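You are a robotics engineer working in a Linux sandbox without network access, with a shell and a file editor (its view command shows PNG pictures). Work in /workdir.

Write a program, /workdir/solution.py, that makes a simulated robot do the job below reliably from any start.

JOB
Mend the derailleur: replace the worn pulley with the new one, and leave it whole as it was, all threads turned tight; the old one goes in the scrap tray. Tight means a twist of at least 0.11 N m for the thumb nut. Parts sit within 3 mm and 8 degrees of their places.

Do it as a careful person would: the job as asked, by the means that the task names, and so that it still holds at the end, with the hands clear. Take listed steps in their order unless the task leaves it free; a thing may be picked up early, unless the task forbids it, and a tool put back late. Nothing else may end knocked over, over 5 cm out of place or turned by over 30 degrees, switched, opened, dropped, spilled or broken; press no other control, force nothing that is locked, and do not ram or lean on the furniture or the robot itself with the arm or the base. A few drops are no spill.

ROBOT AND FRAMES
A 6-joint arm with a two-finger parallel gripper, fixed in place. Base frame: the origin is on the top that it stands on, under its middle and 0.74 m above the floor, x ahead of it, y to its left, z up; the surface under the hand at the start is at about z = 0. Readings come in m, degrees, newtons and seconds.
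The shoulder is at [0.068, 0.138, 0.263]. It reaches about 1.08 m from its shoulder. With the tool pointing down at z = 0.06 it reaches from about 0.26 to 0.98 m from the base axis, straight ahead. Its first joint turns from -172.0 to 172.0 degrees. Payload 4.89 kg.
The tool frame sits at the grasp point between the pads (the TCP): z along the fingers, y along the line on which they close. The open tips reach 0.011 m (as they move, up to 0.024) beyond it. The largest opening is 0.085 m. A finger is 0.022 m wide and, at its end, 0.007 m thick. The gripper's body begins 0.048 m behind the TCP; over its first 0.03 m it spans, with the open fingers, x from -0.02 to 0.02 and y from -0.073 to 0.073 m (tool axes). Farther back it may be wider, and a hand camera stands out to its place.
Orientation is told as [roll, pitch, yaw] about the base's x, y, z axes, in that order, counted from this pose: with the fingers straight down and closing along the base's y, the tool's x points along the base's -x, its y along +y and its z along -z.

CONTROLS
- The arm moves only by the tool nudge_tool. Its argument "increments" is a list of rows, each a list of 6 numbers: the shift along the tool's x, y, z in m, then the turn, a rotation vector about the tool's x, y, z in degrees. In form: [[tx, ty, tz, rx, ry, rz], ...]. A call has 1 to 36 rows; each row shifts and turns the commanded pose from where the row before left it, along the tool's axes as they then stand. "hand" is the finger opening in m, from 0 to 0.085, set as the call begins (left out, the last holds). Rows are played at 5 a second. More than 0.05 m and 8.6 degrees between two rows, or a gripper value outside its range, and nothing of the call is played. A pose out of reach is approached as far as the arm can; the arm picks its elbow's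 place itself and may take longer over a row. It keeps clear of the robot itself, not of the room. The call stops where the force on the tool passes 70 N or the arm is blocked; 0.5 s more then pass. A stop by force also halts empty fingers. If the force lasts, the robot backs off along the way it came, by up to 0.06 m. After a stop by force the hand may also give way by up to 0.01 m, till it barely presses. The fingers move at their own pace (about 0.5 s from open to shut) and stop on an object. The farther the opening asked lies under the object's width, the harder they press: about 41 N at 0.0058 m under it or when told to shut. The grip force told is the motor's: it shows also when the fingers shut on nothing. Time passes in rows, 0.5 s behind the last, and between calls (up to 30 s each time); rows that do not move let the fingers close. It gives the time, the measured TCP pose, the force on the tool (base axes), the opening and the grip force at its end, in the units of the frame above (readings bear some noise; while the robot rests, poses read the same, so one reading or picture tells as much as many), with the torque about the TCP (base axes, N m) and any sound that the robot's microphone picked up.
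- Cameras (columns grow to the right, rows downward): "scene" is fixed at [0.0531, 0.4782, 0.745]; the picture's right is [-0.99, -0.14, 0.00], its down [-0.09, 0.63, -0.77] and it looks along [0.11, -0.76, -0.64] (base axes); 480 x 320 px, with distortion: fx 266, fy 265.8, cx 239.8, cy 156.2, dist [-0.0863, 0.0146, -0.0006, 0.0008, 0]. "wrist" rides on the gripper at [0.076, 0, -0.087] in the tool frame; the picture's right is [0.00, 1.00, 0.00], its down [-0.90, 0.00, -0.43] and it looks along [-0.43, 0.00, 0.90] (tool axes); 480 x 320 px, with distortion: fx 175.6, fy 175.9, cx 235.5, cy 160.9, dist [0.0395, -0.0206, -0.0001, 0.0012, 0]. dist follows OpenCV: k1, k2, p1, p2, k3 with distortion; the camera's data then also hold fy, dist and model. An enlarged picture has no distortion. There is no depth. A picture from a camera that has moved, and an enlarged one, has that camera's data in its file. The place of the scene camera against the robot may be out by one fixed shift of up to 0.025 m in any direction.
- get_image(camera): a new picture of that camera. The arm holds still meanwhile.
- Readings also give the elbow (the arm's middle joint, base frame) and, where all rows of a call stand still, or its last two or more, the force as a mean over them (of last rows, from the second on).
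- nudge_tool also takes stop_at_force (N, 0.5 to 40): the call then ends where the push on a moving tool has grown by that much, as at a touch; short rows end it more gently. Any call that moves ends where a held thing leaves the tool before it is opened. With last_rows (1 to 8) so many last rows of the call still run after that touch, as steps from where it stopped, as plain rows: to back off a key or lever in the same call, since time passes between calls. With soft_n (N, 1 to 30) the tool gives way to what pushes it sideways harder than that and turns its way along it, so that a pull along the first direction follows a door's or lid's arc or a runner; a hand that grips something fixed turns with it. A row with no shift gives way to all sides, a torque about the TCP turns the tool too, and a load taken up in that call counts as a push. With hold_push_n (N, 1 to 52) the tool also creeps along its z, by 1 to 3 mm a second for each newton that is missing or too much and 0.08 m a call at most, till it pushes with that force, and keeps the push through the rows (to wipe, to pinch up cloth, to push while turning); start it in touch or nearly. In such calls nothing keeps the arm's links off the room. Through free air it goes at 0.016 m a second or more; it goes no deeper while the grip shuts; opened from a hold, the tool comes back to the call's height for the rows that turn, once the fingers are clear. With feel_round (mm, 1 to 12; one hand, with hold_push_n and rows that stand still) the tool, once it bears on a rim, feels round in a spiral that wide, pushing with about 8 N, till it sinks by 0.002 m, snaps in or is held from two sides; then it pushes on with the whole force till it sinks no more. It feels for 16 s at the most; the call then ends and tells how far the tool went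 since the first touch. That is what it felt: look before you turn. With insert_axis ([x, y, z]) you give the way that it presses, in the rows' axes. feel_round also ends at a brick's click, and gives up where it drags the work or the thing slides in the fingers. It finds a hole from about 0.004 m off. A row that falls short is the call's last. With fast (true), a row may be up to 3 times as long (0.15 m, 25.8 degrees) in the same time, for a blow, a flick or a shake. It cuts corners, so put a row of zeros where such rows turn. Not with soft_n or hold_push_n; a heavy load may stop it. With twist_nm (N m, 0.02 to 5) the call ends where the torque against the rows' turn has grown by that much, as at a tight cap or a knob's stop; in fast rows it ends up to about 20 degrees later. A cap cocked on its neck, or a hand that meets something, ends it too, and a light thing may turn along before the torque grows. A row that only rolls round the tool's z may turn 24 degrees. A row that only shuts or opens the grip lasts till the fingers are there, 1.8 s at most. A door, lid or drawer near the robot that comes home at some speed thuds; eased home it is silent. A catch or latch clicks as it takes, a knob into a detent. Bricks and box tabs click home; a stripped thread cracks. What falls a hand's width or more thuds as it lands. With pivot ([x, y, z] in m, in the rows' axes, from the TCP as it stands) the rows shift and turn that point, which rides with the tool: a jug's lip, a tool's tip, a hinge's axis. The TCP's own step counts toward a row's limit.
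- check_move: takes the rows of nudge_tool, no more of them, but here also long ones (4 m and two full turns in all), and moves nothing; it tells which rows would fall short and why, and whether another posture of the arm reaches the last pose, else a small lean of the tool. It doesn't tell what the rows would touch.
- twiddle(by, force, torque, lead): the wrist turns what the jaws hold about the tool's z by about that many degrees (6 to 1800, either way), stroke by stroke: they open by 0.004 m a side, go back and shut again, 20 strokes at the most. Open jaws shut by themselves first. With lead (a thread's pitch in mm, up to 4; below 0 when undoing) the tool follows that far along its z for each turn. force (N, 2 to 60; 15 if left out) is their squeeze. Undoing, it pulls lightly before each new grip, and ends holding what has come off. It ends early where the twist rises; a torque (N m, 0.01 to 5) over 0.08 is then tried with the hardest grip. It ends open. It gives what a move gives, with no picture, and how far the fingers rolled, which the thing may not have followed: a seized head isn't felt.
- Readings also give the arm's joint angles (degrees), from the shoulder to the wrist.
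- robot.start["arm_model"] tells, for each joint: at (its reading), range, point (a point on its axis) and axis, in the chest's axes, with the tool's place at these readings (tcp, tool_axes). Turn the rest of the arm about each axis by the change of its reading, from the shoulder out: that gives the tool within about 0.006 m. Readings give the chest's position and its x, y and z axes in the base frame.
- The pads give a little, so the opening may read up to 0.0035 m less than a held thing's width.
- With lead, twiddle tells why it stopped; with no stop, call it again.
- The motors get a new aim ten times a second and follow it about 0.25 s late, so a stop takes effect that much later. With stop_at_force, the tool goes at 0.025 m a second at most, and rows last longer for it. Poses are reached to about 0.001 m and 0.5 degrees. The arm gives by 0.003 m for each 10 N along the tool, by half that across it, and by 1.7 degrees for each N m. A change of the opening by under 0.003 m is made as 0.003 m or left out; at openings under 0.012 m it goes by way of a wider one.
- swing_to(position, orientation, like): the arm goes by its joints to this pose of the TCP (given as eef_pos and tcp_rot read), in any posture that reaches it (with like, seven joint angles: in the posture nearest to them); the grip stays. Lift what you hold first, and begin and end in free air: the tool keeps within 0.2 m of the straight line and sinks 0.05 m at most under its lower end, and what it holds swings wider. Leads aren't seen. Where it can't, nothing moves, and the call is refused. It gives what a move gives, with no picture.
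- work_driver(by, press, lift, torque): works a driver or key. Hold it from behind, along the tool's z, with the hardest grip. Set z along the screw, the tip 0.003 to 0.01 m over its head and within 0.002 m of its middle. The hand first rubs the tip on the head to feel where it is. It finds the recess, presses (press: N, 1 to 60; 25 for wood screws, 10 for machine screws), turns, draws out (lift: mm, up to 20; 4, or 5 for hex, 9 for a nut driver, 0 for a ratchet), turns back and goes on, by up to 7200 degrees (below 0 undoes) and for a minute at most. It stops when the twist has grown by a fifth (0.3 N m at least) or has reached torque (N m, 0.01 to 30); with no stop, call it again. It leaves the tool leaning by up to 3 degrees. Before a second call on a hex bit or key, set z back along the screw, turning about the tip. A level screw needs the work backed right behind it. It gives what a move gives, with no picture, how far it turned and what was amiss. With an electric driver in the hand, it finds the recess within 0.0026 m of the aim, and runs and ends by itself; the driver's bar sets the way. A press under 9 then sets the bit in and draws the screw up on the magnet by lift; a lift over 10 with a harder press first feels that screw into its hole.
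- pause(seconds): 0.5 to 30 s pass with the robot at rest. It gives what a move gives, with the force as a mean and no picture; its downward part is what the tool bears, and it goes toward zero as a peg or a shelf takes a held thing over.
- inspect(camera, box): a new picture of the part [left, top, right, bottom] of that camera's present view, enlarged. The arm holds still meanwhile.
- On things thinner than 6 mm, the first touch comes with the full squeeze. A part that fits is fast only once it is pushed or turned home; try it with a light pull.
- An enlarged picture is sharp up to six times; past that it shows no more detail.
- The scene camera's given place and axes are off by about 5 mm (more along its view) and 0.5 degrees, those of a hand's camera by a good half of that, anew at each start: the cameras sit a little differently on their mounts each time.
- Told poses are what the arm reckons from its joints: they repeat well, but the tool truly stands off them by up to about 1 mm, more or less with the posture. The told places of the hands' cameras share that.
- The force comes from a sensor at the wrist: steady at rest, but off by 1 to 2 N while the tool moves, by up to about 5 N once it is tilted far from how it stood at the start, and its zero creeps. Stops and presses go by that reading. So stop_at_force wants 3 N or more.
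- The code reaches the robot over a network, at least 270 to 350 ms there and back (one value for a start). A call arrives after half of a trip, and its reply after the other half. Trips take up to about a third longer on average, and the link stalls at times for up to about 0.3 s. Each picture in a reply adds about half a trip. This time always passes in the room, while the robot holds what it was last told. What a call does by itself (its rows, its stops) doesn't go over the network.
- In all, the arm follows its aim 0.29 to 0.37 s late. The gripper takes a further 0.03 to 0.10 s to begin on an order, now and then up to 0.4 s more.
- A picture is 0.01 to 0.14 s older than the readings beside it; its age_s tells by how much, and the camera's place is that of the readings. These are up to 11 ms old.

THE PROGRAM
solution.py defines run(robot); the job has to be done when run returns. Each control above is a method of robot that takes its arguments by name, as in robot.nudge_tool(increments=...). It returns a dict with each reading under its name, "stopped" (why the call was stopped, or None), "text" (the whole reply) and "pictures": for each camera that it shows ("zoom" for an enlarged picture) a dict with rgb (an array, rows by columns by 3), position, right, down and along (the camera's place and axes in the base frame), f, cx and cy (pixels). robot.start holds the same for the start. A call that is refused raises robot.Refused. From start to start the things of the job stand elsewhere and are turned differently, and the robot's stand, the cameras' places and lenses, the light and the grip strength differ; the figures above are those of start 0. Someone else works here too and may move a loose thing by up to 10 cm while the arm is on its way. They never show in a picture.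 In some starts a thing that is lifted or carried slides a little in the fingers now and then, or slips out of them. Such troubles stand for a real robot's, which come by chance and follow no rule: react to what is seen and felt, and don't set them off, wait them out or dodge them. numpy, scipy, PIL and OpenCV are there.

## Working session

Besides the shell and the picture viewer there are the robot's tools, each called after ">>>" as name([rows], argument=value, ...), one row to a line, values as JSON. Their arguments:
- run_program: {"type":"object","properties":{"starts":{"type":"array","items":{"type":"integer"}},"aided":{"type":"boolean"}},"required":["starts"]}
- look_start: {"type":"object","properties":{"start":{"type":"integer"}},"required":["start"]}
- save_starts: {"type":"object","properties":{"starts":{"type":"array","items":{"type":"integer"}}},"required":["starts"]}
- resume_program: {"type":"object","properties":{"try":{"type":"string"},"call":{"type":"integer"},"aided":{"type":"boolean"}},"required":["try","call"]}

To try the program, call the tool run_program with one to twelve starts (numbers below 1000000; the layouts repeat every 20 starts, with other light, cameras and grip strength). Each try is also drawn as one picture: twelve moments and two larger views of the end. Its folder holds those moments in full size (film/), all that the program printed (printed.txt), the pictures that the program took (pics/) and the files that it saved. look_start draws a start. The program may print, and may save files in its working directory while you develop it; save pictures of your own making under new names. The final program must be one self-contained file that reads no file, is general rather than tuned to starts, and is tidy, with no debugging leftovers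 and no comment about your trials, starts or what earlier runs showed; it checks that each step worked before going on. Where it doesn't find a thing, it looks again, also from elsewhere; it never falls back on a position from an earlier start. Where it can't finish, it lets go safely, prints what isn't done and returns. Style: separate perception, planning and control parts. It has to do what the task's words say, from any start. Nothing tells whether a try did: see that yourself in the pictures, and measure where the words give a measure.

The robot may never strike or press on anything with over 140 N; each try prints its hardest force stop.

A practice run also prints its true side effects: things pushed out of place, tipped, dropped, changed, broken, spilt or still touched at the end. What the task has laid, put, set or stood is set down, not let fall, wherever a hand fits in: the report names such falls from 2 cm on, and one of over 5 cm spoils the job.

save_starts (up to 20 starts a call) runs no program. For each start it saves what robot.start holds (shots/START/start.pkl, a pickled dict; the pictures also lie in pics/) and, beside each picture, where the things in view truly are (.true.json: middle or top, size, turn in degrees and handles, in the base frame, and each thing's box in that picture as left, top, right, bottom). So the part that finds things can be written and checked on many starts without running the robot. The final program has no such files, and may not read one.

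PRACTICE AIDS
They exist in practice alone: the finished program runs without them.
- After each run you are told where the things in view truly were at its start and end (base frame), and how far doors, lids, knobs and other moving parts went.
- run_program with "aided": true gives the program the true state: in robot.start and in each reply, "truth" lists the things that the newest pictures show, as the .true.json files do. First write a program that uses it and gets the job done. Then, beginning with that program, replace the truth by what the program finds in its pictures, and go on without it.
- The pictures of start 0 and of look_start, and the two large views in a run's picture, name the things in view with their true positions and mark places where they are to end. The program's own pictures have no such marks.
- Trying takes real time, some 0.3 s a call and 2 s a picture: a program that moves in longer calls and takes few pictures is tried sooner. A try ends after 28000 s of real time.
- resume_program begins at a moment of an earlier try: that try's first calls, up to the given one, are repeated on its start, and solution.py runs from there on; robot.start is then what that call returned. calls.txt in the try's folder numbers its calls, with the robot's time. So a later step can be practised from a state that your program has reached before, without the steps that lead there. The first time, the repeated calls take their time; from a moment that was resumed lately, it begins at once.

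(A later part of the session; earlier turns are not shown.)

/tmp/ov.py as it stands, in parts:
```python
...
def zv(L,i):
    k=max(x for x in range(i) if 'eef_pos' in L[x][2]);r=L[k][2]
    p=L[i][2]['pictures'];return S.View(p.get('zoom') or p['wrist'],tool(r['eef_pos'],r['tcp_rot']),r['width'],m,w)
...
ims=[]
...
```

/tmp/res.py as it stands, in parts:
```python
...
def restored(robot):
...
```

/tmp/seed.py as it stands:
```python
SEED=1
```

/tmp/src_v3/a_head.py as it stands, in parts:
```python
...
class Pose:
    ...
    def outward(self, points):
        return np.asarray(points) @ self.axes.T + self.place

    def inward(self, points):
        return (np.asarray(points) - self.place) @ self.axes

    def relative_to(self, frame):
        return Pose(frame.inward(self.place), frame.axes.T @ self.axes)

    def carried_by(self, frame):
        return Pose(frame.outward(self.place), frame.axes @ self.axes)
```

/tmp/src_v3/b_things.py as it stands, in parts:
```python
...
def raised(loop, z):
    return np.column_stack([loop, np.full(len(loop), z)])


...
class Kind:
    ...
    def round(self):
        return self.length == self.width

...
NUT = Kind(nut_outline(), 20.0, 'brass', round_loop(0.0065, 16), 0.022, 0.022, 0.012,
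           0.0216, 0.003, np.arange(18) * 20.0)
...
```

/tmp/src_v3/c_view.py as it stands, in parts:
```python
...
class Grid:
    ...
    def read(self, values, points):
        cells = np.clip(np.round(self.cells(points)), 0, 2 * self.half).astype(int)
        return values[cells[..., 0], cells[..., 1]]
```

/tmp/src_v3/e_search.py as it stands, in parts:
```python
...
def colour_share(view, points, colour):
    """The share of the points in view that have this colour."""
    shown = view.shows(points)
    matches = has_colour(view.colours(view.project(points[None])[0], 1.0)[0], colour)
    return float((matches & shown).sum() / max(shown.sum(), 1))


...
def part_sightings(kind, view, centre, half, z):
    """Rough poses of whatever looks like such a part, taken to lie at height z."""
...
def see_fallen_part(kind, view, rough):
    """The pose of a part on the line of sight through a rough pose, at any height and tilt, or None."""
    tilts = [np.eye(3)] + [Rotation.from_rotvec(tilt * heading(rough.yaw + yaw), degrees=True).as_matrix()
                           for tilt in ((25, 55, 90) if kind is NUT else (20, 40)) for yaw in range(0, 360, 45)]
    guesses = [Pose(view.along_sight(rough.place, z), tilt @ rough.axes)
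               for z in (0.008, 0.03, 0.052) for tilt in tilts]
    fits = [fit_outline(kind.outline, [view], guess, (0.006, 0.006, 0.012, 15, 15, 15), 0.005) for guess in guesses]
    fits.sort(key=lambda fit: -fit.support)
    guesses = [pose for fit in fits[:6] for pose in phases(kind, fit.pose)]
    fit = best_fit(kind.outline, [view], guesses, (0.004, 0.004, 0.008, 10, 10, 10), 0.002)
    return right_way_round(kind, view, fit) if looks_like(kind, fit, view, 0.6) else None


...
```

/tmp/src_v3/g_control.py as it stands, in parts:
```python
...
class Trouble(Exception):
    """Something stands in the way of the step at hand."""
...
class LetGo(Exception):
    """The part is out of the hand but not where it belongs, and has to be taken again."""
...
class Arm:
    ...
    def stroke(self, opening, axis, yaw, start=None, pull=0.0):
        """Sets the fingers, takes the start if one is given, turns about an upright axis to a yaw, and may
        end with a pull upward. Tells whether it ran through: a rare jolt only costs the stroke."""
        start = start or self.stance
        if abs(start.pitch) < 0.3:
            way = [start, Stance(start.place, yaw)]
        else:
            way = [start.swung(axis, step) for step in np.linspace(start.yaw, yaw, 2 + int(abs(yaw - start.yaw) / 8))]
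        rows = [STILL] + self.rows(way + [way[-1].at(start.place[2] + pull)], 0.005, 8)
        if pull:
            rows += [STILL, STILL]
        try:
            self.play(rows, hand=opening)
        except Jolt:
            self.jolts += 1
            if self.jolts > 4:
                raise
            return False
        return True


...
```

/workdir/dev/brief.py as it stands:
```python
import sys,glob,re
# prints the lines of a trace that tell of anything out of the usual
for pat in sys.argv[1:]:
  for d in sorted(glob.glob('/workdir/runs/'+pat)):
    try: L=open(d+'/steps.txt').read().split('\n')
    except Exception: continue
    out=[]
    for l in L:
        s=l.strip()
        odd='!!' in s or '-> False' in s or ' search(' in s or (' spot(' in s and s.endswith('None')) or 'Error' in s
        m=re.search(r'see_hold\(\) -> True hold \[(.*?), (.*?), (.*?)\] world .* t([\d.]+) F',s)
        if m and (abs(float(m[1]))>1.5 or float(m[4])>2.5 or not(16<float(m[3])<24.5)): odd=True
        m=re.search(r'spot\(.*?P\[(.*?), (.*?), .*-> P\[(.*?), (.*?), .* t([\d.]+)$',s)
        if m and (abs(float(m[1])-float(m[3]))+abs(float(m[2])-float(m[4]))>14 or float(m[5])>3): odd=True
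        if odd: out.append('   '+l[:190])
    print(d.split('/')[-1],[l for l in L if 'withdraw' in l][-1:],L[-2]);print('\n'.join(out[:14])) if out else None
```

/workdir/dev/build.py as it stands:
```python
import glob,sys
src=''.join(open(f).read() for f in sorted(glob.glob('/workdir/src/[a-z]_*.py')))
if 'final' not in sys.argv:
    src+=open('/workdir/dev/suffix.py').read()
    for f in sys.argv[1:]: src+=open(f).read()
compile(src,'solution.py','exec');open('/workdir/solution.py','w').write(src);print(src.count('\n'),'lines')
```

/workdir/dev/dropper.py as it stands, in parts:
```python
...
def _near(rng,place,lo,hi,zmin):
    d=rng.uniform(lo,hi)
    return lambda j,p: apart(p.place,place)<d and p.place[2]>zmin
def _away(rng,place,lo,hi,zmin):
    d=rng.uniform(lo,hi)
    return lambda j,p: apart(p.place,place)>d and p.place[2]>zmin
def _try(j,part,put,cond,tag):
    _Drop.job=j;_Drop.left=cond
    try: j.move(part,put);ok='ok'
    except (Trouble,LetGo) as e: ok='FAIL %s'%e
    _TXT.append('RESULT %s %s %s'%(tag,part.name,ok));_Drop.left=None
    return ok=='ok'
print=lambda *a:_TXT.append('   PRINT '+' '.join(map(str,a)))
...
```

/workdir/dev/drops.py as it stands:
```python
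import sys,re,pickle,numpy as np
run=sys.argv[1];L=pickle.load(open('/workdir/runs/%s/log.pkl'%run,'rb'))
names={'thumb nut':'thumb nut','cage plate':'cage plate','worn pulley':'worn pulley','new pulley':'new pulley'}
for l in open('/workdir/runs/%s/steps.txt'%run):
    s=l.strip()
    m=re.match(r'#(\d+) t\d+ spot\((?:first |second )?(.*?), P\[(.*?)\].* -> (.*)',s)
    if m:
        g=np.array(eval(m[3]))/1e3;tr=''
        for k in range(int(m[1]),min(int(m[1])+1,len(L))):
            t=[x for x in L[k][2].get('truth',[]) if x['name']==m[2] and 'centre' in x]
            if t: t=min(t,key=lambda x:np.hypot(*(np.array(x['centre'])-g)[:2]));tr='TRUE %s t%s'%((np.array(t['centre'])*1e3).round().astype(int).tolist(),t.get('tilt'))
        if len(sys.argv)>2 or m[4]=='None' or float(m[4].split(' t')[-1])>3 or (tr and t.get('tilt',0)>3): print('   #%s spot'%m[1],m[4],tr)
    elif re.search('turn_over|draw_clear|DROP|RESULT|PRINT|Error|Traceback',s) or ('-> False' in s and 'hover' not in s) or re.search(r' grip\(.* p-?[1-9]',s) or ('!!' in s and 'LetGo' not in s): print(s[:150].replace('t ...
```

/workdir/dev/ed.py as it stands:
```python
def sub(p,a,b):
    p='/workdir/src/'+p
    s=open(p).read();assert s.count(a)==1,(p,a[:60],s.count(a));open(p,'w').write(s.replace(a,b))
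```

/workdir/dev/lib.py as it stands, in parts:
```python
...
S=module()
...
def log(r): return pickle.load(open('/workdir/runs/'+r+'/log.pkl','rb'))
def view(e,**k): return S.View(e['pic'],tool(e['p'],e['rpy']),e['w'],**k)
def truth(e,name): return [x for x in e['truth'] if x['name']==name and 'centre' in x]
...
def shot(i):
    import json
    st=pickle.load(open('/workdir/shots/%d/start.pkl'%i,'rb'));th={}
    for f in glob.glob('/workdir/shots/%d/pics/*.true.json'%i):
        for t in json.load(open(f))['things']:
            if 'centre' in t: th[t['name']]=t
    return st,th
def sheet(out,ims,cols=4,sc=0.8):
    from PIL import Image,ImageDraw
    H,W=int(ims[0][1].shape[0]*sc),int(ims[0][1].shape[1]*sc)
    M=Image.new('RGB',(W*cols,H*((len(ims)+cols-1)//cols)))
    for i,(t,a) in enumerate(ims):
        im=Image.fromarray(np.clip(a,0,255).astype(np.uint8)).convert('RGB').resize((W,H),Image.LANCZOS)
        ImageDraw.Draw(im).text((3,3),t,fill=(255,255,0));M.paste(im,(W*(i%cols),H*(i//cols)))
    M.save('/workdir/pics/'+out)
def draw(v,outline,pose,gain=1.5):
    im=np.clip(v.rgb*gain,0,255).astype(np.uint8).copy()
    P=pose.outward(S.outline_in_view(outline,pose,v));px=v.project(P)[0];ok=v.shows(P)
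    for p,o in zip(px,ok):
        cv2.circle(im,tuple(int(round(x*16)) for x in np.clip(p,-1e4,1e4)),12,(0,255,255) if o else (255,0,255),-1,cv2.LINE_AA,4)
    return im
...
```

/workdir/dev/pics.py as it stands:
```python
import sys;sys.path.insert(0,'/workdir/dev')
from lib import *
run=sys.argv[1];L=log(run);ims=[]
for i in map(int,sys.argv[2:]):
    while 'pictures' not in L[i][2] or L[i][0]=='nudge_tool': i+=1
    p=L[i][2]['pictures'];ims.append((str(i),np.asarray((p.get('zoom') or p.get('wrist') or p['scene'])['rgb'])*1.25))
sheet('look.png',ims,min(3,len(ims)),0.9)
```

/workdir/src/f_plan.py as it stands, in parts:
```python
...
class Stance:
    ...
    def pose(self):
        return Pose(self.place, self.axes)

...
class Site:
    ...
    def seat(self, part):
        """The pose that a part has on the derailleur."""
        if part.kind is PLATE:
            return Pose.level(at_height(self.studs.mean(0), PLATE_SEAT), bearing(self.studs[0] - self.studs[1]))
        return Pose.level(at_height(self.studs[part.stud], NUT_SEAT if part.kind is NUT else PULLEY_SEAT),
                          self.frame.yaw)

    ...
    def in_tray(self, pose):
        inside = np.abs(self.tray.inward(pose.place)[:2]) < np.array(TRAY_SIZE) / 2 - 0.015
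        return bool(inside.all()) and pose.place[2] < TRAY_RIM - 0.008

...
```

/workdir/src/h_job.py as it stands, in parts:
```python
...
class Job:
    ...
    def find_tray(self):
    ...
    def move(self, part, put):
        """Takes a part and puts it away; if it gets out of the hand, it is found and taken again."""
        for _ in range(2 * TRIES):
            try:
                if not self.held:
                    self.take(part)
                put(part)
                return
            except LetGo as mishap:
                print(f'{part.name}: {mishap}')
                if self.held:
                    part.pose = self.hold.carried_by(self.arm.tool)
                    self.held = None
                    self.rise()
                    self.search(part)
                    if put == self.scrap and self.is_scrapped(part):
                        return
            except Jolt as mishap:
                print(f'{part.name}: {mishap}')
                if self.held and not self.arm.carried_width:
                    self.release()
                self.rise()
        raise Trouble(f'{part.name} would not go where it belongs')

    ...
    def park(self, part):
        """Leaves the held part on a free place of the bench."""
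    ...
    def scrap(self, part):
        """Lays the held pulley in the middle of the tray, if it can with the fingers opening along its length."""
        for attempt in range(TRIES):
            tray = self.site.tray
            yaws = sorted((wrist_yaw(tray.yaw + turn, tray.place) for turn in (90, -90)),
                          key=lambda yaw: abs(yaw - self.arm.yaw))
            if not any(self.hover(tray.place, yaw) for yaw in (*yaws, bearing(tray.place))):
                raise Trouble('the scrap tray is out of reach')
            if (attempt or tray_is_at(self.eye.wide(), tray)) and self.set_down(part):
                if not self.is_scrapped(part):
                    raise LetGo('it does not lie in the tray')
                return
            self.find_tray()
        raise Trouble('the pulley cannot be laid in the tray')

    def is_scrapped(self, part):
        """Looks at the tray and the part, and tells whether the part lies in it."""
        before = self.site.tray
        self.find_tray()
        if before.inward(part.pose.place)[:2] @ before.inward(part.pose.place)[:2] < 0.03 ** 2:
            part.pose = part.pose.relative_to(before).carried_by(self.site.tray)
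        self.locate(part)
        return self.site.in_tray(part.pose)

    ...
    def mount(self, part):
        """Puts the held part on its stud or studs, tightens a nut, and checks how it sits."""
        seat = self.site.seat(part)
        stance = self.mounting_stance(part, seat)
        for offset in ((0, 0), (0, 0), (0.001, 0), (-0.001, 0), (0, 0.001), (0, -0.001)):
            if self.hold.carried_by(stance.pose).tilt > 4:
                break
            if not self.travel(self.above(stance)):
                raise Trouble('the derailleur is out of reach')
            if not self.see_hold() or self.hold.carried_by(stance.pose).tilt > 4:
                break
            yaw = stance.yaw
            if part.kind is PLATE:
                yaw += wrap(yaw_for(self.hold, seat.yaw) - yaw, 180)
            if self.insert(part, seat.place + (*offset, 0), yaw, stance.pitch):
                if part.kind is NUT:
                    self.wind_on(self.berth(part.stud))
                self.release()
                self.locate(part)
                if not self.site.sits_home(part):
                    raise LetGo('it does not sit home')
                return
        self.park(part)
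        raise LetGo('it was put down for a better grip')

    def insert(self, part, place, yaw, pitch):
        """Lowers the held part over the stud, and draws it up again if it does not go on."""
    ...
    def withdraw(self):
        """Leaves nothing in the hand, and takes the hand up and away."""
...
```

```bash
cd /workdir && python - <<'E'
import sys;sys.path.insert(0,'dev')
from ed import sub
sub('h_job.py','''        before = self.site.tray
        self.find_tray()
        if before.inward(part.pose.place)[:2] @ before.inward(part.pose.place)[:2] < 0.03 ** 2:
            part.pose = part.pose.relative_to(before).carried_by(self.site.tray)
''','''        self.find_tray()
''')
sub('h_job.py','''                    if put == self.scrap and self.is_scrapped(part):''','''                    if put == self.scrap and self.site.in_tray(part.pose) and self.is_scrapped(part):''')
E
cat > /tmp/p_pul.py <<'E'
def _run(robot):
    j=restored(robot);rng=np.random.default_rng(SEED);p=j.worn
    for n in range(5):
        tray=j.site.tray.place
        c=_near(rng,tray,0.06,0.11,0.03) if n else _away(rng,j.site.seat(p).place,0.0,0.03,0.062)
        if not _try(j,p,j.scrap,c,'scrap%d'%n): break
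        if not _try(j,p,j.mount,_near(rng,j.site.seat(p).place,0.02,0.06,0.06),'mount%d'%n): break
    j.withdraw()
E
echo SEED=3 > /tmp/seed.py && python dev/build.py /tmp/res.py dev/dropper.py /tmp/seed.py /tmp/p_pul.py
```

```text
2004 lines
```

>>> resume_program(try="018_start235", call=256, aided=true)

```text
start 235: the program ran to its end; ended at 577 s after 92 calls; force stops 0; side effects: none; picture: runs/029_start235/film.png
truly, at the start (base frame, m): upper pulley middle [0.421, -0.407, 0.038], turned 135.0 degrees; new pulley middle [0.582, -0.54, 0.005], turned -88.0 degrees; cage plate middle [0.445, -0.431, 0.049], turned 135.0 degrees; thumb nut middle [0.47, -0.455, 0.052], turned 135.0 degrees; thumb nut middle [0.421, -0.407, 0.052], turned 135.0 degrees; worn pulley middle [0.47, -0.455, 0.038], turned 135.0 degrees; scrap tray top [0.672, -0.629, 0.004], turned 135.0 degrees; leaflet middle [0.188, -0.478, 0.133], turned 139.0 degrees
truly, at the end (base frame, m): upper pulley middle [0.421, -0.407, 0.038], turned 135.0 degrees; new pulley middle [0.582, -0.54, 0.005], turned -88.0 degrees; cage plate middle [0.536, -0.316, 0.006], turned 135.0 degrees; thumb nut middle [0.523, -0.389, 0.006], turned 149.0 degrees; thumb nut middle [0.475, -0.341, 0.006], turned 149.0 degrees; scrap tray top [0.672, -0.629, 0.004], turned 135.0 degrees
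```

```bash
cd /workdir && python dev/drops.py 029_start235 | head -70
```

```text
#2 t464 move(worn pulley, g) !! Trouble('the worn pulley is not to be found')
DROP the worn pulley at P[52.2, 0.4, 68.2] y21.4 t0.5
PRINT the worn pulley: it slipped out of the fingers
#18 t486 search(worn pulley) !! Trouble('the worn pulley is not to be found')
   #23 spot None TRUE [482, -481, 31] t90
   #27 spot None TRUE [482, -481, 31] t90
   #34 spot None TRUE [482, -481, 31] t90
   #38 spot None TRUE [482, -481, 31] t90
   #45 spot None TRUE [482, -481, 31] t90
   #49 spot None TRUE [482, -481, 31] t90
   #65 spot None TRUE [482, -481, 31] t90
   #69 spot None TRUE [482, -481, 31] t90
   #73 spot None TRUE [482, -481, 31] t90
   #77 spot None TRUE [482, -481, 31] t90
RESULT scrap0 the worn pulley FAIL the worn pulley is not to be found
```

```bash
cd /workdir && python dev/pics.py 029_start235 21 23 27 34 45 65; grep -h "slipped" -B1 runs/01[348]*/steps.txt | cut -c1-150; grep -h "see_hold" runs/01[348]*/steps.txt | wc -l
```

```text
   #192 t371 lift() -> True
 #193 t373 park(second thumb nut) !! LetGo('it slipped out of the fingers')
  #193 t373 set_down(second thumb nut, [387.2, -106.7, 0.0], 36) !! LetGo('it slipped out of the fingers')
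--
#304 t532 move(cage plate, g) -> None
 #304 t532 take(cage plate) !! LetGo('it slipped out of the fingers')
--
   #315 t546 see_hold() -> True hold [-0.5, -0.4, 21.9] world P[534.8, -316.7, 6.1] y-44.1 t0.3 F[0.1, 0.46, -0.07] w0.0059 g32.7
  #316 t546 lift() !! LetGo('it slipped out of the fingers')
--
#318 t649 move(cage plate, g) -> None
 #318 t649 take(cage plate) !! LetGo('it slipped out of the fingers')
--
   #329 t662 see_hold() -> True hold [0.2, -0.5, 22.1] world P[451.0, -58.4, 6.2] y0.6 t0.4 F[-0.18, -0.8, 0.47] w0.0059 g38.5
  #330 t662 lift() !! LetGo('it slipped out of the fingers')
341Traceback (most recent call last):
  File "/workdir/dev/pics.py", line 6, in <module>
    p=L[i][2]['pictures'];ims.append((str(i),np.asarray((p.get('zoom') or p.get('wrist') or p['scene'])['rgb'])*1.25))
                                                                                            ~^^^^^^^^^
KeyError: 'scene'
```

View /workdir/pics/look.png

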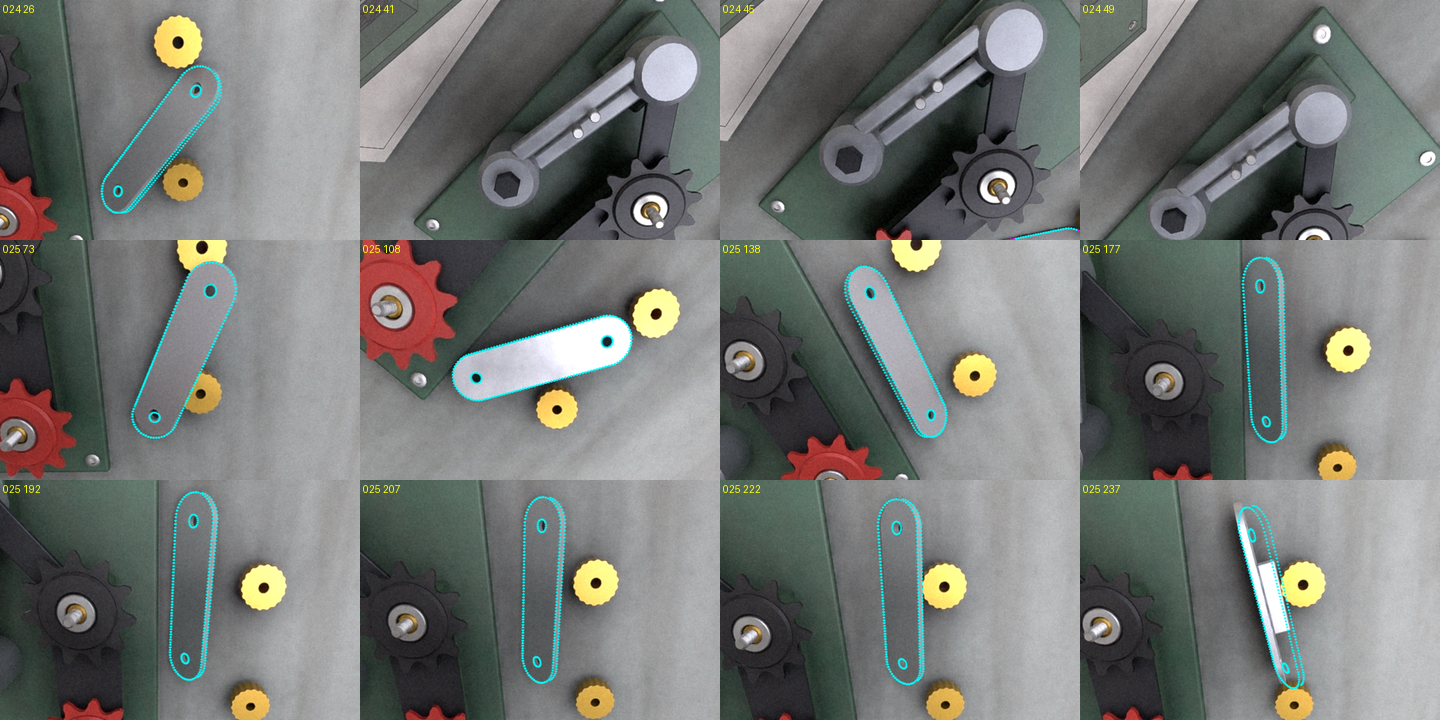

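```bash
cd /workdir && sed -i "s/while 'pictures' not in L\[i\]\[2\] or L\[i\]\[0\]=='nudge_tool'/while L[i][0] not in ('inspect','get_image')/" dev/pics.py && python dev/pics.py 029_start235 21 23 27 34 45 65
```

```text
(no output)
```

View /workdir/pics/look.png

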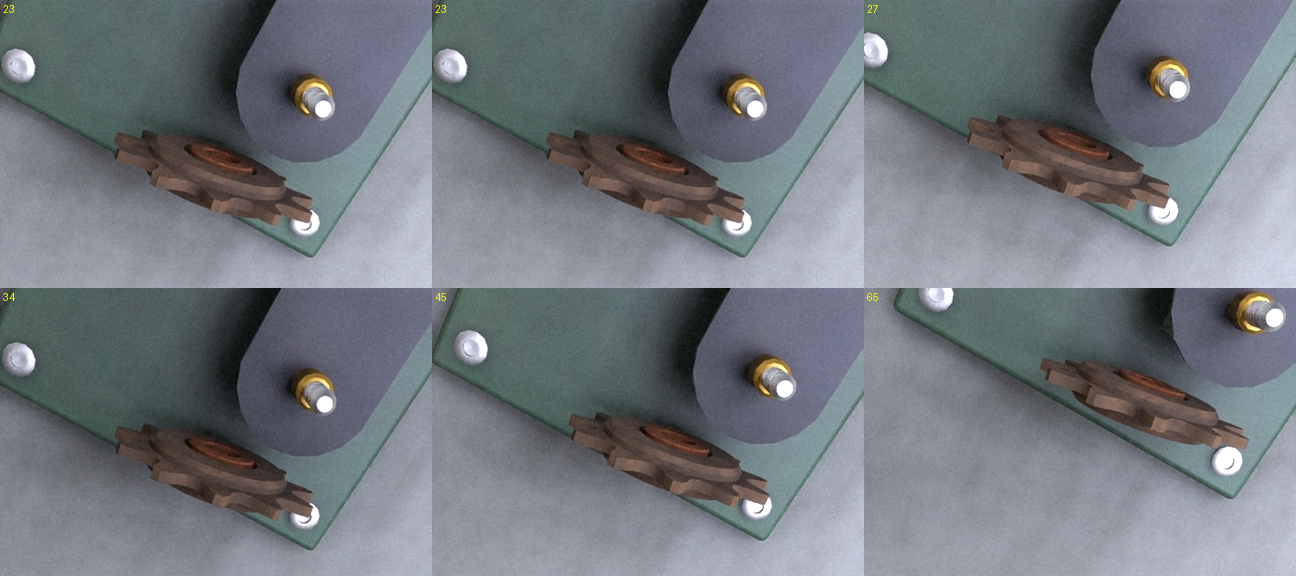

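```bash
cd /workdir && python - <<'E'
import sys;sys.path.insert(0,'dev')
from ed import sub
sub('e_search.py','''                           for tilt in ((25, 55, 90) if kind is NUT else (20, 40)) for yaw in range(0, 360, 45)]''','''                           for tilt in ((25, 55, 90) if kind.round else (20, 40)) for yaw in range(0, 360, 45)]''')
E
cat > /tmp/ov4.py <<'E'
import sys;sys.path.insert(0,'/workdir/dev')
from lib import *
exec(open('/tmp/ov.py').read().split("cases=")[0])
ll=S.looks_like
def spy(kind,fit,view,support):
    face = kind.outline.levels[0, 0 if fit.pose.inward(view.camera.place)[2] > 0 else 1]
    print('   sup %.2f col %.2f'%(fit.support,S.colour_share(view, fit.pose.outward(S.raised(kind.skin, face)), kind.colour)),np.round(fit.pose.place*1e3),round(fit.pose.tilt));ims.append((str(i),draw(view,kind.outline,fit.pose,1.2)));return ll(kind,fit,view,support)
S.looks_like=spy;ims=[]
L=log('029_start235')
for i in (23,45,65,73):
    v=zv(L,i);t=truth(L[i][2],'worn pulley')[0]
    ro=S.part_sightings(S.WORN_PULLEY,v,np.array(t['centre']),0.04,0.012)
    print(i,len(ro))
    for r in ro[:2]: S.see_fallen_part(S.WORN_PULLEY,v,r)
sheet('look.png',ims,4,0.7)
E
python /tmp/ov4.py
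```

```text
23 1
   sup 0.37 col 0.75 [ 483. -483.   11.] 94
45 2
   sup 0.35 col 0.25 [ 478. -476.   38.] 94
   sup 0.27 col 0.19 [ 484. -493.   35.] 92
65 1
   sup 0.27 col 0.25 [ 472. -482.   56.] 87
73 0
```

```bash
cd /workdir && python - <<'E'
import sys;sys.path.insert(0,'dev')
from ed import sub
sub('h_job.py','''                raise Trouble('the scrap tray is out of reach')
''','''                break
''')
sub('h_job.py','''        raise Trouble('the pulley cannot be laid in the tray')
''','''        self.park(part)
        raise LetGo('it was put down for a better grip')
''')
E
echo SEED=4 > /tmp/seed.py && python dev/build.py /tmp/res.py dev/dropper.py /tmp/seed.py /tmp/p_pul.py
```

```text
2005 lines
```

>>> resume_program(try="018_start235", call=256, aided=true)

```text
start 235: the program ran to its end; ended at 1112 s after 515 calls; force stops 0; side effects: none; picture: runs/030_start235/film.png
truly, at the start (base frame, m): upper pulley middle [0.421, -0.407, 0.038], turned 135.0 degrees; new pulley middle [0.582, -0.54, 0.005], turned -88.0 degrees; cage plate middle [0.445, -0.431, 0.049], turned 135.0 degrees; thumb nut middle [0.47, -0.455, 0.052], turned 135.0 degrees; thumb nut middle [0.421, -0.407, 0.052], turned 135.0 degrees; worn pulley middle [0.47, -0.455, 0.038], turned 135.0 degrees; scrap tray top [0.672, -0.629, 0.004], turned 135.0 degrees; leaflet middle [0.188, -0.478, 0.133], turned 139.0 degrees
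truly, at the end (base frame, m): upper pulley middle [0.421, -0.407, 0.038], turned 135.0 degrees; new pulley middle [0.572, -0.533, 0.005], turned -81.0 degrees; cage plate middle [0.536, -0.316, 0.006], turned 135.0 degrees; thumb nut middle [0.523, -0.389, 0.006], turned 149.0 degrees; thumb nut middle [0.475, -0.341, 0.006], turned 149.0 degrees; worn pulley middle [0.47, -0.456, 0.038], turned -141.0 degrees; scrap tray top [0.672, -0.63, 0.004], turned 135.0 degrees; leaflet middle [0.188, -0.478, 0.133], turned 139.0 degrees; scrap tray middle [0.672, -0.63, 0.014], turned 135.0 degrees
```

```bash
cd /workdir && python dev/drops.py 030_start235 | head -70
```

```text
DROP the worn pulley at P[71.3, 1.5, 68.2] y26.0 t0.5
PRINT the worn pulley: it slipped out of the fingers
   #23 spot P[537.0, -522.9, 5.0] y-4.2 t0.0 TRUE [537, -523, 5] t176
   #27 spot P[537.2, -522.9, 5.0] y-4.2 t0.0 TRUE [537, -523, 5] t176
   #46 spot P[671.5, -630.7, 9.0] y86.3 t0.0 TRUE [672, -631, 9] t180
   #50 spot P[671.7, -631.0, 9.0] y86.4 t0.0 TRUE [672, -631, 9] t180
RESULT scrap0 the worn pulley ok
   #54 spot P[671.8, -630.5, 9.0] y86.3 t0.0 TRUE [672, -631, 9] t180
DROP the worn pulley at P[72.2, 2.6, 68.0] y86.3 t0.7
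PRINT the worn pulley: it slipped out of the fingers
   #75 spot P[514.2, -498.8, 5.0] y4.8 t0.0 TRUE [514, -498, 5] t175
   #79 spot P[514.5, -498.8, 5.0] y4.9 t0.0 TRUE [514, -498, 5] t175
   #95 spot P[586.3, -451.9, 5.0] y70.0 t0.0 TRUE [586, -452, 5] t180
PRINT the worn pulley: it was put down for a better grip
   #99 spot P[586.2, -451.9, 5.0] y70.0 t0.0 TRUE [586, -452, 5] t180
   #115 spot P[469.5, -455.3, 38.2] y62.0 t0.3 TRUE [470, -456, 38] t180
RESULT mount0 the worn pulley ok
   #119 spot P[469.6, -455.4, 38.2] y62.0 t0.4 TRUE [470, -456, 38] t180
DROP the worn pulley at P[206.2, 10.1, 51.0] y-174.4 t1.0
PRINT the worn pulley: it slipped out of the fingers
   #137 spot P[600.9, -574.2, 5.0] y14.9 t0.0 TRUE [601, -574, 6] t175
   #141 spot P[600.6, -573.7, 6.0] y15.1 t5.1 TRUE [601, -574, 6] t175
   #146 spot P[600.7, -573.8, 6.0] y15.1 t5.0 TRUE [601, -574, 6] t175
#148 t642 grip(worn pulley, S[601.5, -575.1, 23.3] y-58.6 p5, 0.0615) -> True
   #165 spot P[672.1, -633.7, 9.0] y-30.9 t0.0 TRUE [672, -634, 9] t180
   #169 spot P[671.8, -633.4, 9.0] y-30.7 t0.0 TRUE [672, -634, 9] t180
RESULT scrap1 the worn pulley ok
   #173 spot P[672.2, -633.8, 9.0] y-30.9 t0.0 TRUE [672, -634, 9] t180
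DROP the worn pulley at P[53.2, 1.0, 68.2] y69.0 t0.5
PRINT the worn pulley: it slipped out of the fingers
RESULT mount1 the worn pulley ok
DROP the worn pulley at P[224.2, 12.1, 48.9] y126.3 t0.4
PRINT the worn pulley: it slipped out of the fingers
   #238 spot P[600.0, -573.7, 5.0] y21.2 t0.0 TRUE [600, -573, 6] t5
   #242 spot P[600.0, -572.8, 5.8] y21.2 t5.0 TRUE [600, -573, 6] t5
   #247 spot P[599.8, -573.3, 5.9] y21.3 t5.0 TRUE [600, -573, 6] t5
#249 t770 grip(worn pulley, S[600.8, -574.5, 23.2] y-52.4 p5, 0.0615) -> True
RESULT scrap2 the worn pulley ok
DROP the worn pulley at P[52.9, 1.0, 68.2] y165.7 t0.6
PRINT the worn pulley: it slipped out of the fingers
   #292 spot P[512.8, -495.1, 5.3] y10.3 t5.2 TRUE [513, -495, 6] t175
   #296 spot P[513.1, -495.0, 5.9] y10.3 t5.4 TRUE [513, -495, 6] t175
#298 t832 grip(worn pulley, S[514.2, -496.2, 23.3] y-47.0 p5, 0.0615) -> True
RESULT mount2 the worn pulley ok
DROP the worn pulley at P[205.3, 10.7, 50.8] y170.4 t0.5
PRINT the worn pulley: it slipped out of the fingers
   #336 spot P[602.1, -568.5, 5.0] y2.5 t0.0 TRUE [602, -568, 6] t175
   #340 spot P[602.2, -568.5, 5.0] y2.6 t0.0 TRUE [602, -568, 6] t175
   #359 spot P[672.4, -631.1, 9.0] y-43.8 t0.0 TRUE [672, -631, 9] t180
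   #363 spot P[672.1, -631.2, 9.0] y-43.7 t0.0 TRUE [672, -631, 9] t180
RESULT scrap3 the worn pulley ok
   #367 spot P[672.2, -631.4, 9.0] y-11.0 t0.0 TRUE [672, -631, 9] t180
DROP the worn pulley at P[53.1, 1.1, 68.3] y116.4 t0.6
PRINT the worn pulley: it slipped out of the fingers
RESULT mount3 the worn pulley ok
DROP the worn pulley at P[205.4, 10.7, 50.9] y-140.6 t0.6
PRINT the worn pulley: it slipped out of the fingers
   #433 spot P[599.3, -566.9, 5.0] y8.5 t0.0 TRUE [599, -566, 6] t5
   #437 spot P[599.1, -565.9, 6.2] y8.7 t5.3 TRUE [599, -566, 6] t5
   #442 spot P[598.9, -566.0, 5.9] y8.6 t5.2 TRUE [599, -566, 6] t5
#444 t1015 grip(worn pulley, S[600.0, -567.2, 23.3] y-48.6 p5, 0.0615) -> True
RESULT scrap4 the worn pulley ok
DROP the worn pulley at P[72.4, 2.3, 68.1] y76.6 t0.3
PRINT the worn pulley: it slipped out of the fingers
   #490 spot P[514.0, -482.1, 7.3] y-7.6 t13.4 TRUE [514, -482, 8] t14
   #494 spot P[514.0, -481.5, 8.0] y25.0 t13.7 TRUE [514, -482, 8] t14
#496 t1081 grip(worn pulley, S[516.9, -484.3, 24.9] y-43.7 p14, 0.0615) -> True
RESULT mount4 the worn pulley ok
```

```bash
cd /workdir && rm -rf /tmp/src_v3 && cp -r src /tmp/src_v3 && python dev/build.py
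```

```text
1946 lines
```

>>> run_program(starts=[254,256,257,259])

```text
start 254: the program ran to its end; ended at 1027 s after 549 calls; force stops 0; side effects: none; picture: runs/031_start254/film.png
truly, at the start (base frame, m): upper pulley middle [0.286, -0.19, 0.038], turned 180.0 degrees; new pulley middle [0.485, -0.216, 0.005], turned 18.0 degrees; cage plate middle [0.32, -0.19, 0.049], turned 180.0 degrees; thumb nut middle [0.354, -0.19, 0.052], turned 180.0 degrees; thumb nut middle [0.286, -0.19, 0.052], turned 180.0 degrees; worn pulley middle [0.354, -0.19, 0.038], turned 180.0 degrees; scrap tray top [0.62, -0.17, 0.004], turned 180.0 degrees; scrap tray middle [0.62, -0.17, 0.014], turned 180.0 degrees
truly, at the end (base frame, m): upper pulley middle [0.286, -0.19, 0.038], turned -180.0 degrees; new pulley middle [0.354, -0.19, 0.038], turned -73.0 degrees; cage plate middle [0.32, -0.19, 0.049], turned -180.0 degrees; thumb nut middle [0.354, -0.19, 0.052], turned -152.0 degrees; thumb nut middle [0.286, -0.19, 0.052], turned -134.0 degrees; worn pulley middle [0.62, -0.171, 0.009], turned -114.0 degrees; scrap tray top [0.62, -0.17, 0.004], turned 180.0 degrees; scrap tray middle [0.62, -0.17, 0.014], turned 180.0 degrees; leaflet middle [0.397, -0.49, 0.133], turned -177.0 degrees
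The derailleur is mended.

start 256: the program ran to its end; ended at 989 s after 542 calls; force stops 0; side effects: none; picture: runs/031_start256/film.png
truly, at the start (base frame, m): upper pulley middle [0.386, -0.19, 0.038], turned 180.0 degrees; new pulley middle [0.611, -0.284, 0.005], turned 6.0 degrees; cage plate middle [0.42, -0.19, 0.049], turned 180.0 degrees; thumb nut middle [0.454, -0.19, 0.052], turned 180.0 degrees; thumb nut middle [0.386, -0.19, 0.052], turned 180.0 degrees; worn pulley middle [0.454, -0.19, 0.038], turned 180.0 degrees; scrap tray top [0.675, -0.168, 0.004], turned 9.0 degrees; scrap tray middle [0.675, -0.168, 0.014], turned 9.0 degrees
truly, at the end (base frame, m): upper pulley middle [0.386, -0.19, 0.038], turned 180.0 degrees; new pulley middle [0.454, -0.19, 0.038], turned -106.0 degrees; cage plate middle [0.421, -0.19, 0.049], turned -180.0 degrees; thumb nut middle [0.454, -0.19, 0.052], turned -156.0 degrees; thumb nut middle [0.386, -0.19, 0.052], turned 46.0 degrees; worn pulley middle [0.675, -0.168, 0.009], turned -104.0 degrees; scrap tray top [0.675, -0.168, 0.004], turned 9.0 degrees; scrap tray middle [0.675, -0.168, 0.014], turned 9.0 degrees; leaflet middle [0.497, -0.479, 0.133], turned 171.0 degrees
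The derailleur is mended.

start 257: the program ran to its end; ended at 941 s after 535 calls; force stops 0; side effects: none; picture: runs/031_start257/film.png
truly, at the start (base frame, m): upper pulley middle [0.386, -0.14, 0.038], turned 180.0 degrees; new pulley middle [0.606, -0.164, 0.005], turned 23.0 degrees; cage plate middle [0.42, -0.14, 0.049], turned 180.0 degrees; thumb nut middle [0.454, -0.14, 0.052], turned 180.0 degrees; thumb nut middle [0.386, -0.14, 0.052], turned 180.0 degrees; worn pulley middle [0.454, -0.14, 0.038], turned 180.0 degrees; scrap tray top [0.72, -0.12, 0.004], turned 180.0 degrees; scrap tray middle [0.72, -0.12, 0.014], turned 180.0 degrees
truly, at the end (base frame, m): upper pulley middle [0.386, -0.14, 0.038], turned 180.0 degrees; cage plate middle [0.42, -0.14, 0.049], turned -180.0 degrees; thumb nut middle [0.386, -0.14, 0.052], turned -134.0 degrees; worn pulley middle [0.721, -0.121, 0.009], turned -114.0 degrees; scrap tray top [0.72, -0.12, 0.004], turned -180.0 degrees; scrap tray middle [0.72, -0.12, 0.014], turned -180.0 degrees; leaflet middle [0.496, -0.393, 0.133], turned -159.0 degrees
The derailleur is mended.

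start 259: the program ran to its end; ended at 976 s after 548 calls; force stops 0; side effects: none; picture: runs/031_start259/film.png
truly, at the start (base frame, m): upper pulley middle [0.336, -0.09, 0.038], turned 180.0 degrees; new pulley middle [0.512, -0.133, 0.005], turned 64.0 degrees; cage plate middle [0.37, -0.09, 0.049], turned 180.0 degrees; thumb nut middle [0.404, -0.09, 0.052], turned 180.0 degrees; thumb nut middle [0.336, -0.09, 0.052], turned 180.0 degrees; worn pulley middle [0.404, -0.09, 0.038], turned 180.0 degrees; scrap tray top [0.67, -0.07, 0.004], turned 180.0 degrees
truly, at the end (base frame, m): upper pulley middle [0.336, -0.09, 0.038], turned -180.0 degrees; new pulley middle [0.404, -0.09, 0.038], turned -40.0 degrees; cage plate middle [0.37, -0.09, 0.049], turned 180.0 degrees; thumb nut middle [0.404, -0.09, 0.052], turned -151.0 degrees; thumb nut middle [0.336, -0.09, 0.052], turned -136.0 degrees; worn pulley middle [0.667, -0.071, 0.009], turned -114.0 degrees; scrap tray top [0.67, -0.07, 0.004], turned -180.0 degrees; scrap tray middle [0.67, -0.07, 0.014], turned -180.0 degrees; leaflet middle [0.361, -0.329, 0.133], turned 179.0 degrees
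The derailleur is mended.
```

```bash
cd /workdir; python dev/brief.py '031*' | cut -c1-220
```

```text
031_start254 ['#548 t1022 withdraw() -> None'] cpu 17 s
031_start256 ['#541 t984 withdraw() -> None'] cpu 16 s
031_start257 ['#534 t936 withdraw() -> None'] cpu 16 s
031_start259 ['#547 t971 withdraw() -> None'] cpu 17 s
     #284 t492 spot(new pulley, P[506.3, -130.8, 12.0] y0.0 t0.0) -> None
     #285 t492 search(new pulley) -> None
```

View /workdir/runs/031_start257/film.png

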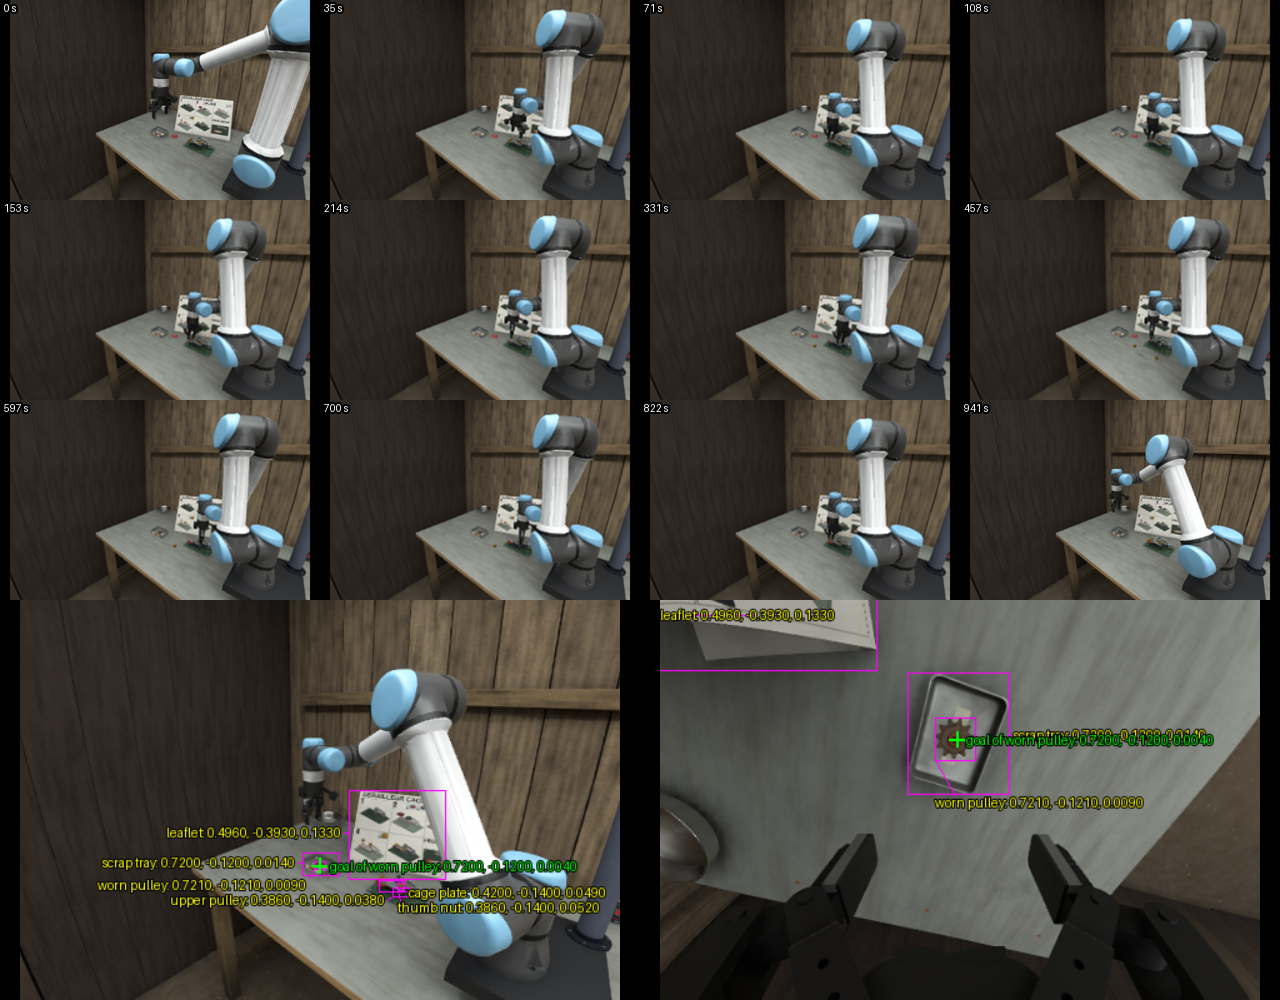

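```bash
cd /workdir && grep -h "tighten(" runs/031*/steps.txt | cut -c1-140; sed -n '/move(new pulley/,$p' runs/031_start257/steps.txt | cut -c1-190
```

```text
   #424 t779 tighten(B(-28..28 p0), 0.0005128) -> True T[0.11, 0.01, 0.19, 0.2]
   #539 t1008 tighten(B(-28..28 p0), -0.005909) -> True T[0.07, -0.01, 0.15, 0.2]
   #431 t771 tighten(B(-28..28 p0), -0.0169) -> True T[0.14, -0.03, 0.17, 0.24]
   #532 t972 tighten(B(-28..28 p0), -0.01875) -> True T[0.1, -0.01, 0.21, 0.2]
   #423 t728 tighten(B(-28..28 p0), -0.004103) -> True T[0.13, 0.0, 0.16, 0.27]
   #525 t925 tighten(B(-28..28 p0), -0.01026) -> True T[0.07, -0.02, 0.15, 0.18]
   #432 t742 tighten(B(-28..28 p0), -0.006154) -> True T[0.13, -0.01, 0.2, 0.21]
   #535 t956 tighten(B(-28..28 p0), -0.01256) -> True T[0.11, 0.12, 0.17, 0.16]
#277 t473 move(new pulley, g) -> None
 #277 t473 take(new pulley) -> None
  #280 t478 spot(new pulley, P[600.9, -163.1, 12.0] y0.0 t0.0) -> P[605.6, -164.1, 5.0] y-10.4 t0.0
  #282 t478 grip(new pulley, S[605.6, -164.1, 22.4] y46.9 p0, 0.0615) -> True
   #285 t485 see_hold() -> True hold [0.3, 0.1, 17.6] world P[605.0, -164.0, 5.2] y-10.1 t0.2 F[0.07, 0.16, 0.97] w0.0488 g40.0
  #286 t485 lift() -> True
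 #287 t489 mount(new pulley) -> None
  #290 t492 see_hold() -> True hold [0.1, 0.2, 17.9] world P[453.9, -140.4, 68.1] y-24.3 t0.2 F[0.9, 0.6, 0.6] w0.0488 g40.5
  #291 t492 insert(new pulley, [453.5, -140.4, 38.0], -0.1621, 0) -> True
   #296 t502 see_hold() -> True hold [0.6, -0.2, 17.8] world P[452.3, -140.6, 38.2] y-24.2 t0.3 F[0.4, 0.2, 1.0] w0.0488 g40.1
  #299 t505 spot(new pulley, P[452.3, -140.6, 38.2] y-24.2 t0.3) -> P[452.4, -140.5, 38.3] y-24.2 t0.2
#300 t505 move(cage plate, g) -> None
 #300 t505 take(cage plate) -> None
  #303 t509 spot(cage plate, P[444.6, -12.3, 6.0] y-0.2 t0.0) -> P[444.8, -12.4, 6.0] y-0.3 t0.0
  #305 t509 grip(cage plate, S[444.8, -12.4, 28.4] y-0.3 p0, 0.019) -> True
   #308 t515 see_hold() -> True hold [0.2, 0.4, 22.8] world P[444.8, -12.5, 6.0] y-0.5 t0.2 F[0.09, 0.34, 0.96] w0.0059 g39.6
  #309 t515 lift() -> True
 #310 t519 mount(cage plate) -> None
  #313 t522 see_hold() -> True hold [0.4, 0.4, 22.6] world P[419.1, -140.6, 69.6] y-0.1 t0.3 F[0.0, 0.6, -0.4] w0.0059 g39.8
  #314 t522 insert(cage plate, [419.5, -140.2, 49.0], -0.1108, 0) -> True
   #319 t530 see_hold() -> True hold [0.4, 0.0, 22.7] world P[419.1, -140.4, 48.7] y-0.1 t0.1 F[0.2, 0.5, 1.7] w0.0059 g39.0
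  #322 t534 spot(cage plate, P[419.1, -140.4, 48.7] y-0.1 t0.1) -> P[418.7, -140.5, 49.3] y-0.4 t0.9
#323 t534 move(second thumb nut, g) -> None
 #323 t534 take(second thumb nut) -> None
  #326 t537 spot(second thumb nut, P[357.2, -48.0, 6.0] y75.0 t0.0) -> P[357.1, -47.8, 6.0] y75.0 t0.0
  #328 t537 grip(second thumb nut, S[357.1, -47.8, 27.3] y-5.0 p0, 0.0346) -> True
   #334 t548 see_hold() -> True hold [0.2, 0.0, 20.9] world P[357.3, -47.8, 5.8] y74.9 t0.3 F[0.23, 0.46, 1.1] w0.0215 g39.6
  #335 t548 lift() -> True
 #336 t551 mount(second thumb nut) -> None
  #338 t554 see_hold() -> True hold [-0.1, 0.4, 21.9] world P[386.1, -139.9, 68.3] y110.3 t0.3 F[-0.2, 0.8, 0.1] w0.0215 g39.5
  #339 t554 insert(second thumb nut, [385.5, -140.0, 52.0], 27.84, 0) -> True
   #344 t561 see_hold() -> True hold [-0.2, 0.1, 21.4] world P[385.8, -140.0, 56.8] y110.3 t0.3 F[0.0, 0.1, 1.0] w0.0215 g40.3
  #345 t561 wind_on(B(-28..28 p0)) -> None
   #423 t728 tighten(B(-28..28 p0), -0.004103) -> True T[0.13, 0.0, 0.16, 0.27]
  #427 t735 spot(second thumb nut, P[385.5, -140.0, 52.0] y-0.0 t0.0) -> P[385.4, -140.0, 51.6] y8.5 t0.1
#428 t735 move(first thumb nut, g) -> None
 #428 t735 take(first thumb nut) -> None
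  #431 t739 spot(first thumb nut, P[529.2, -60.2, 6.0] y79.3 t0.0) -> P[529.3, -60.4, 6.0] y79.3 t0.0
  #433 t739 grip(first thumb nut, S[529.3, -60.4, 27.3] y19.3 p0, 0.0346) -> True
   #439 t748 see_hold() -> True hold [0.3, 0.4, 22.5] world P[529.1, -60.0, 5.5] y79.2 t0.4 F[0.18, -0.01, 0.6] w0.0215 g40.2
  #440 t748 lift() -> True
 #441 t752 mount(first thumb nut) -> None
  #443 t755 see_hold() -> True hold [-0.7, 0.3, 23.0] world P[453.9, -140.0, 68.6] y87.7 t0.2 F[0.7, 0.2, -0.5] w0.0215 g40.3
  #444 t755 insert(first thumb nut, [453.5, -140.4, 52.0], 27.84, 0) -> True
   #446 t759 see_hold() -> True hold [0.1, 0.3, 22.8] world P[453.5, -140.1, 56.5] y107.2 t0.4 F[1.1, -0.3, 0.8] w0.0215 g40.5
  #447 t759 wind_on(B(-28..28 p0)) -> None
   #525 t925 tighten(B(-28..28 p0), -0.01026) -> True T[0.07, -0.02, 0.15, 0.18]
  #529 t932 spot(first thumb nut, P[453.5, -140.4, 52.0] y-0.0 t0.0) -> P[453.6, -140.0, 51.8] y9.9 t0.3
#530 t932 check_scrap() -> None
 #530 t932 is_scrapped(worn pulley) -> True
  #530 t932 find_tray() -> None tray P[720.1, -122.5, -0.6] y-0.2 t0.0
   #533 t936 sight_tray(, [721.3, -122.1, -1.0]) -> P[720.1, -122.5, -0.6] y-0.2 t0.0
  #533 t936 spot(worn pulley, P[720.7, -121.3, 9.0] y81.8 t0.0) -> P[720.1, -121.4, 9.0] y81.8 t0.0
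#534 t936 withdraw() -> None
cpu 16 s
```

```bash
cd /workdir && python - <<'E'
import sys;sys.path.insert(0,'dev')
from ed import sub
sub('g_control.py','''Tells whether it ran through: a rare jolt only costs the stroke."""''','''Tells whether it ran through; a force stop only costs the stroke."""''')
E
python dev/build.py final; awk 'length>120{print FILENAME": "FNR": "length}' solution.py; python - <<'E'
import ast,re,collections
src=open('/workdir/solution.py').read();t=ast.parse(src)
names=collections.Counter(re.findall(r'[A-Za-z_]\w*',src))
for n in ast.walk(t):
    if isinstance(n,(ast.FunctionDef,ast.ClassDef)) and names[n.name]<2: print('unused',n.name)
    if isinstance(n,ast.FunctionDef):
        used={x.id for x in ast.walk(n) if isinstance(x,ast.Name) and isinstance(x.ctx,ast.Load)}
        for a in n.args.args:
            if a.arg not in used and a.arg!='self': print('unused arg',n.name,a.arg)
        for x in ast.walk(n):
            if isinstance(x,ast.Name) and isinstance(x.ctx,ast.Store) and x.id not in used and x.id!='_': print('unused local',n.name,x.id)
        if n.end_lineno-n.lineno>40: print('long',n.name,n.end_lineno-n.lineno)
for n in t.body:
    if isinstance(n,ast.Assign):
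        for x in ast.walk(n.targets[0]):
            if isinstance(x,ast.Name) and names[x.id]<2: print('unused const',x.id)
E
python - <<'E'
import sys;sys.path.insert(0,'/workdir/dev')
from lib import *
sheet('look.png',[(str(i),np.asarray(shot(i)[0]['pictures']['scene']['rgb'])) for i in range(20)],5,0.55)
E
```

```text
1895 lines
solution.py: 1376: 123
unused local match_edges score
unused local match_edges score
unused __add__
```

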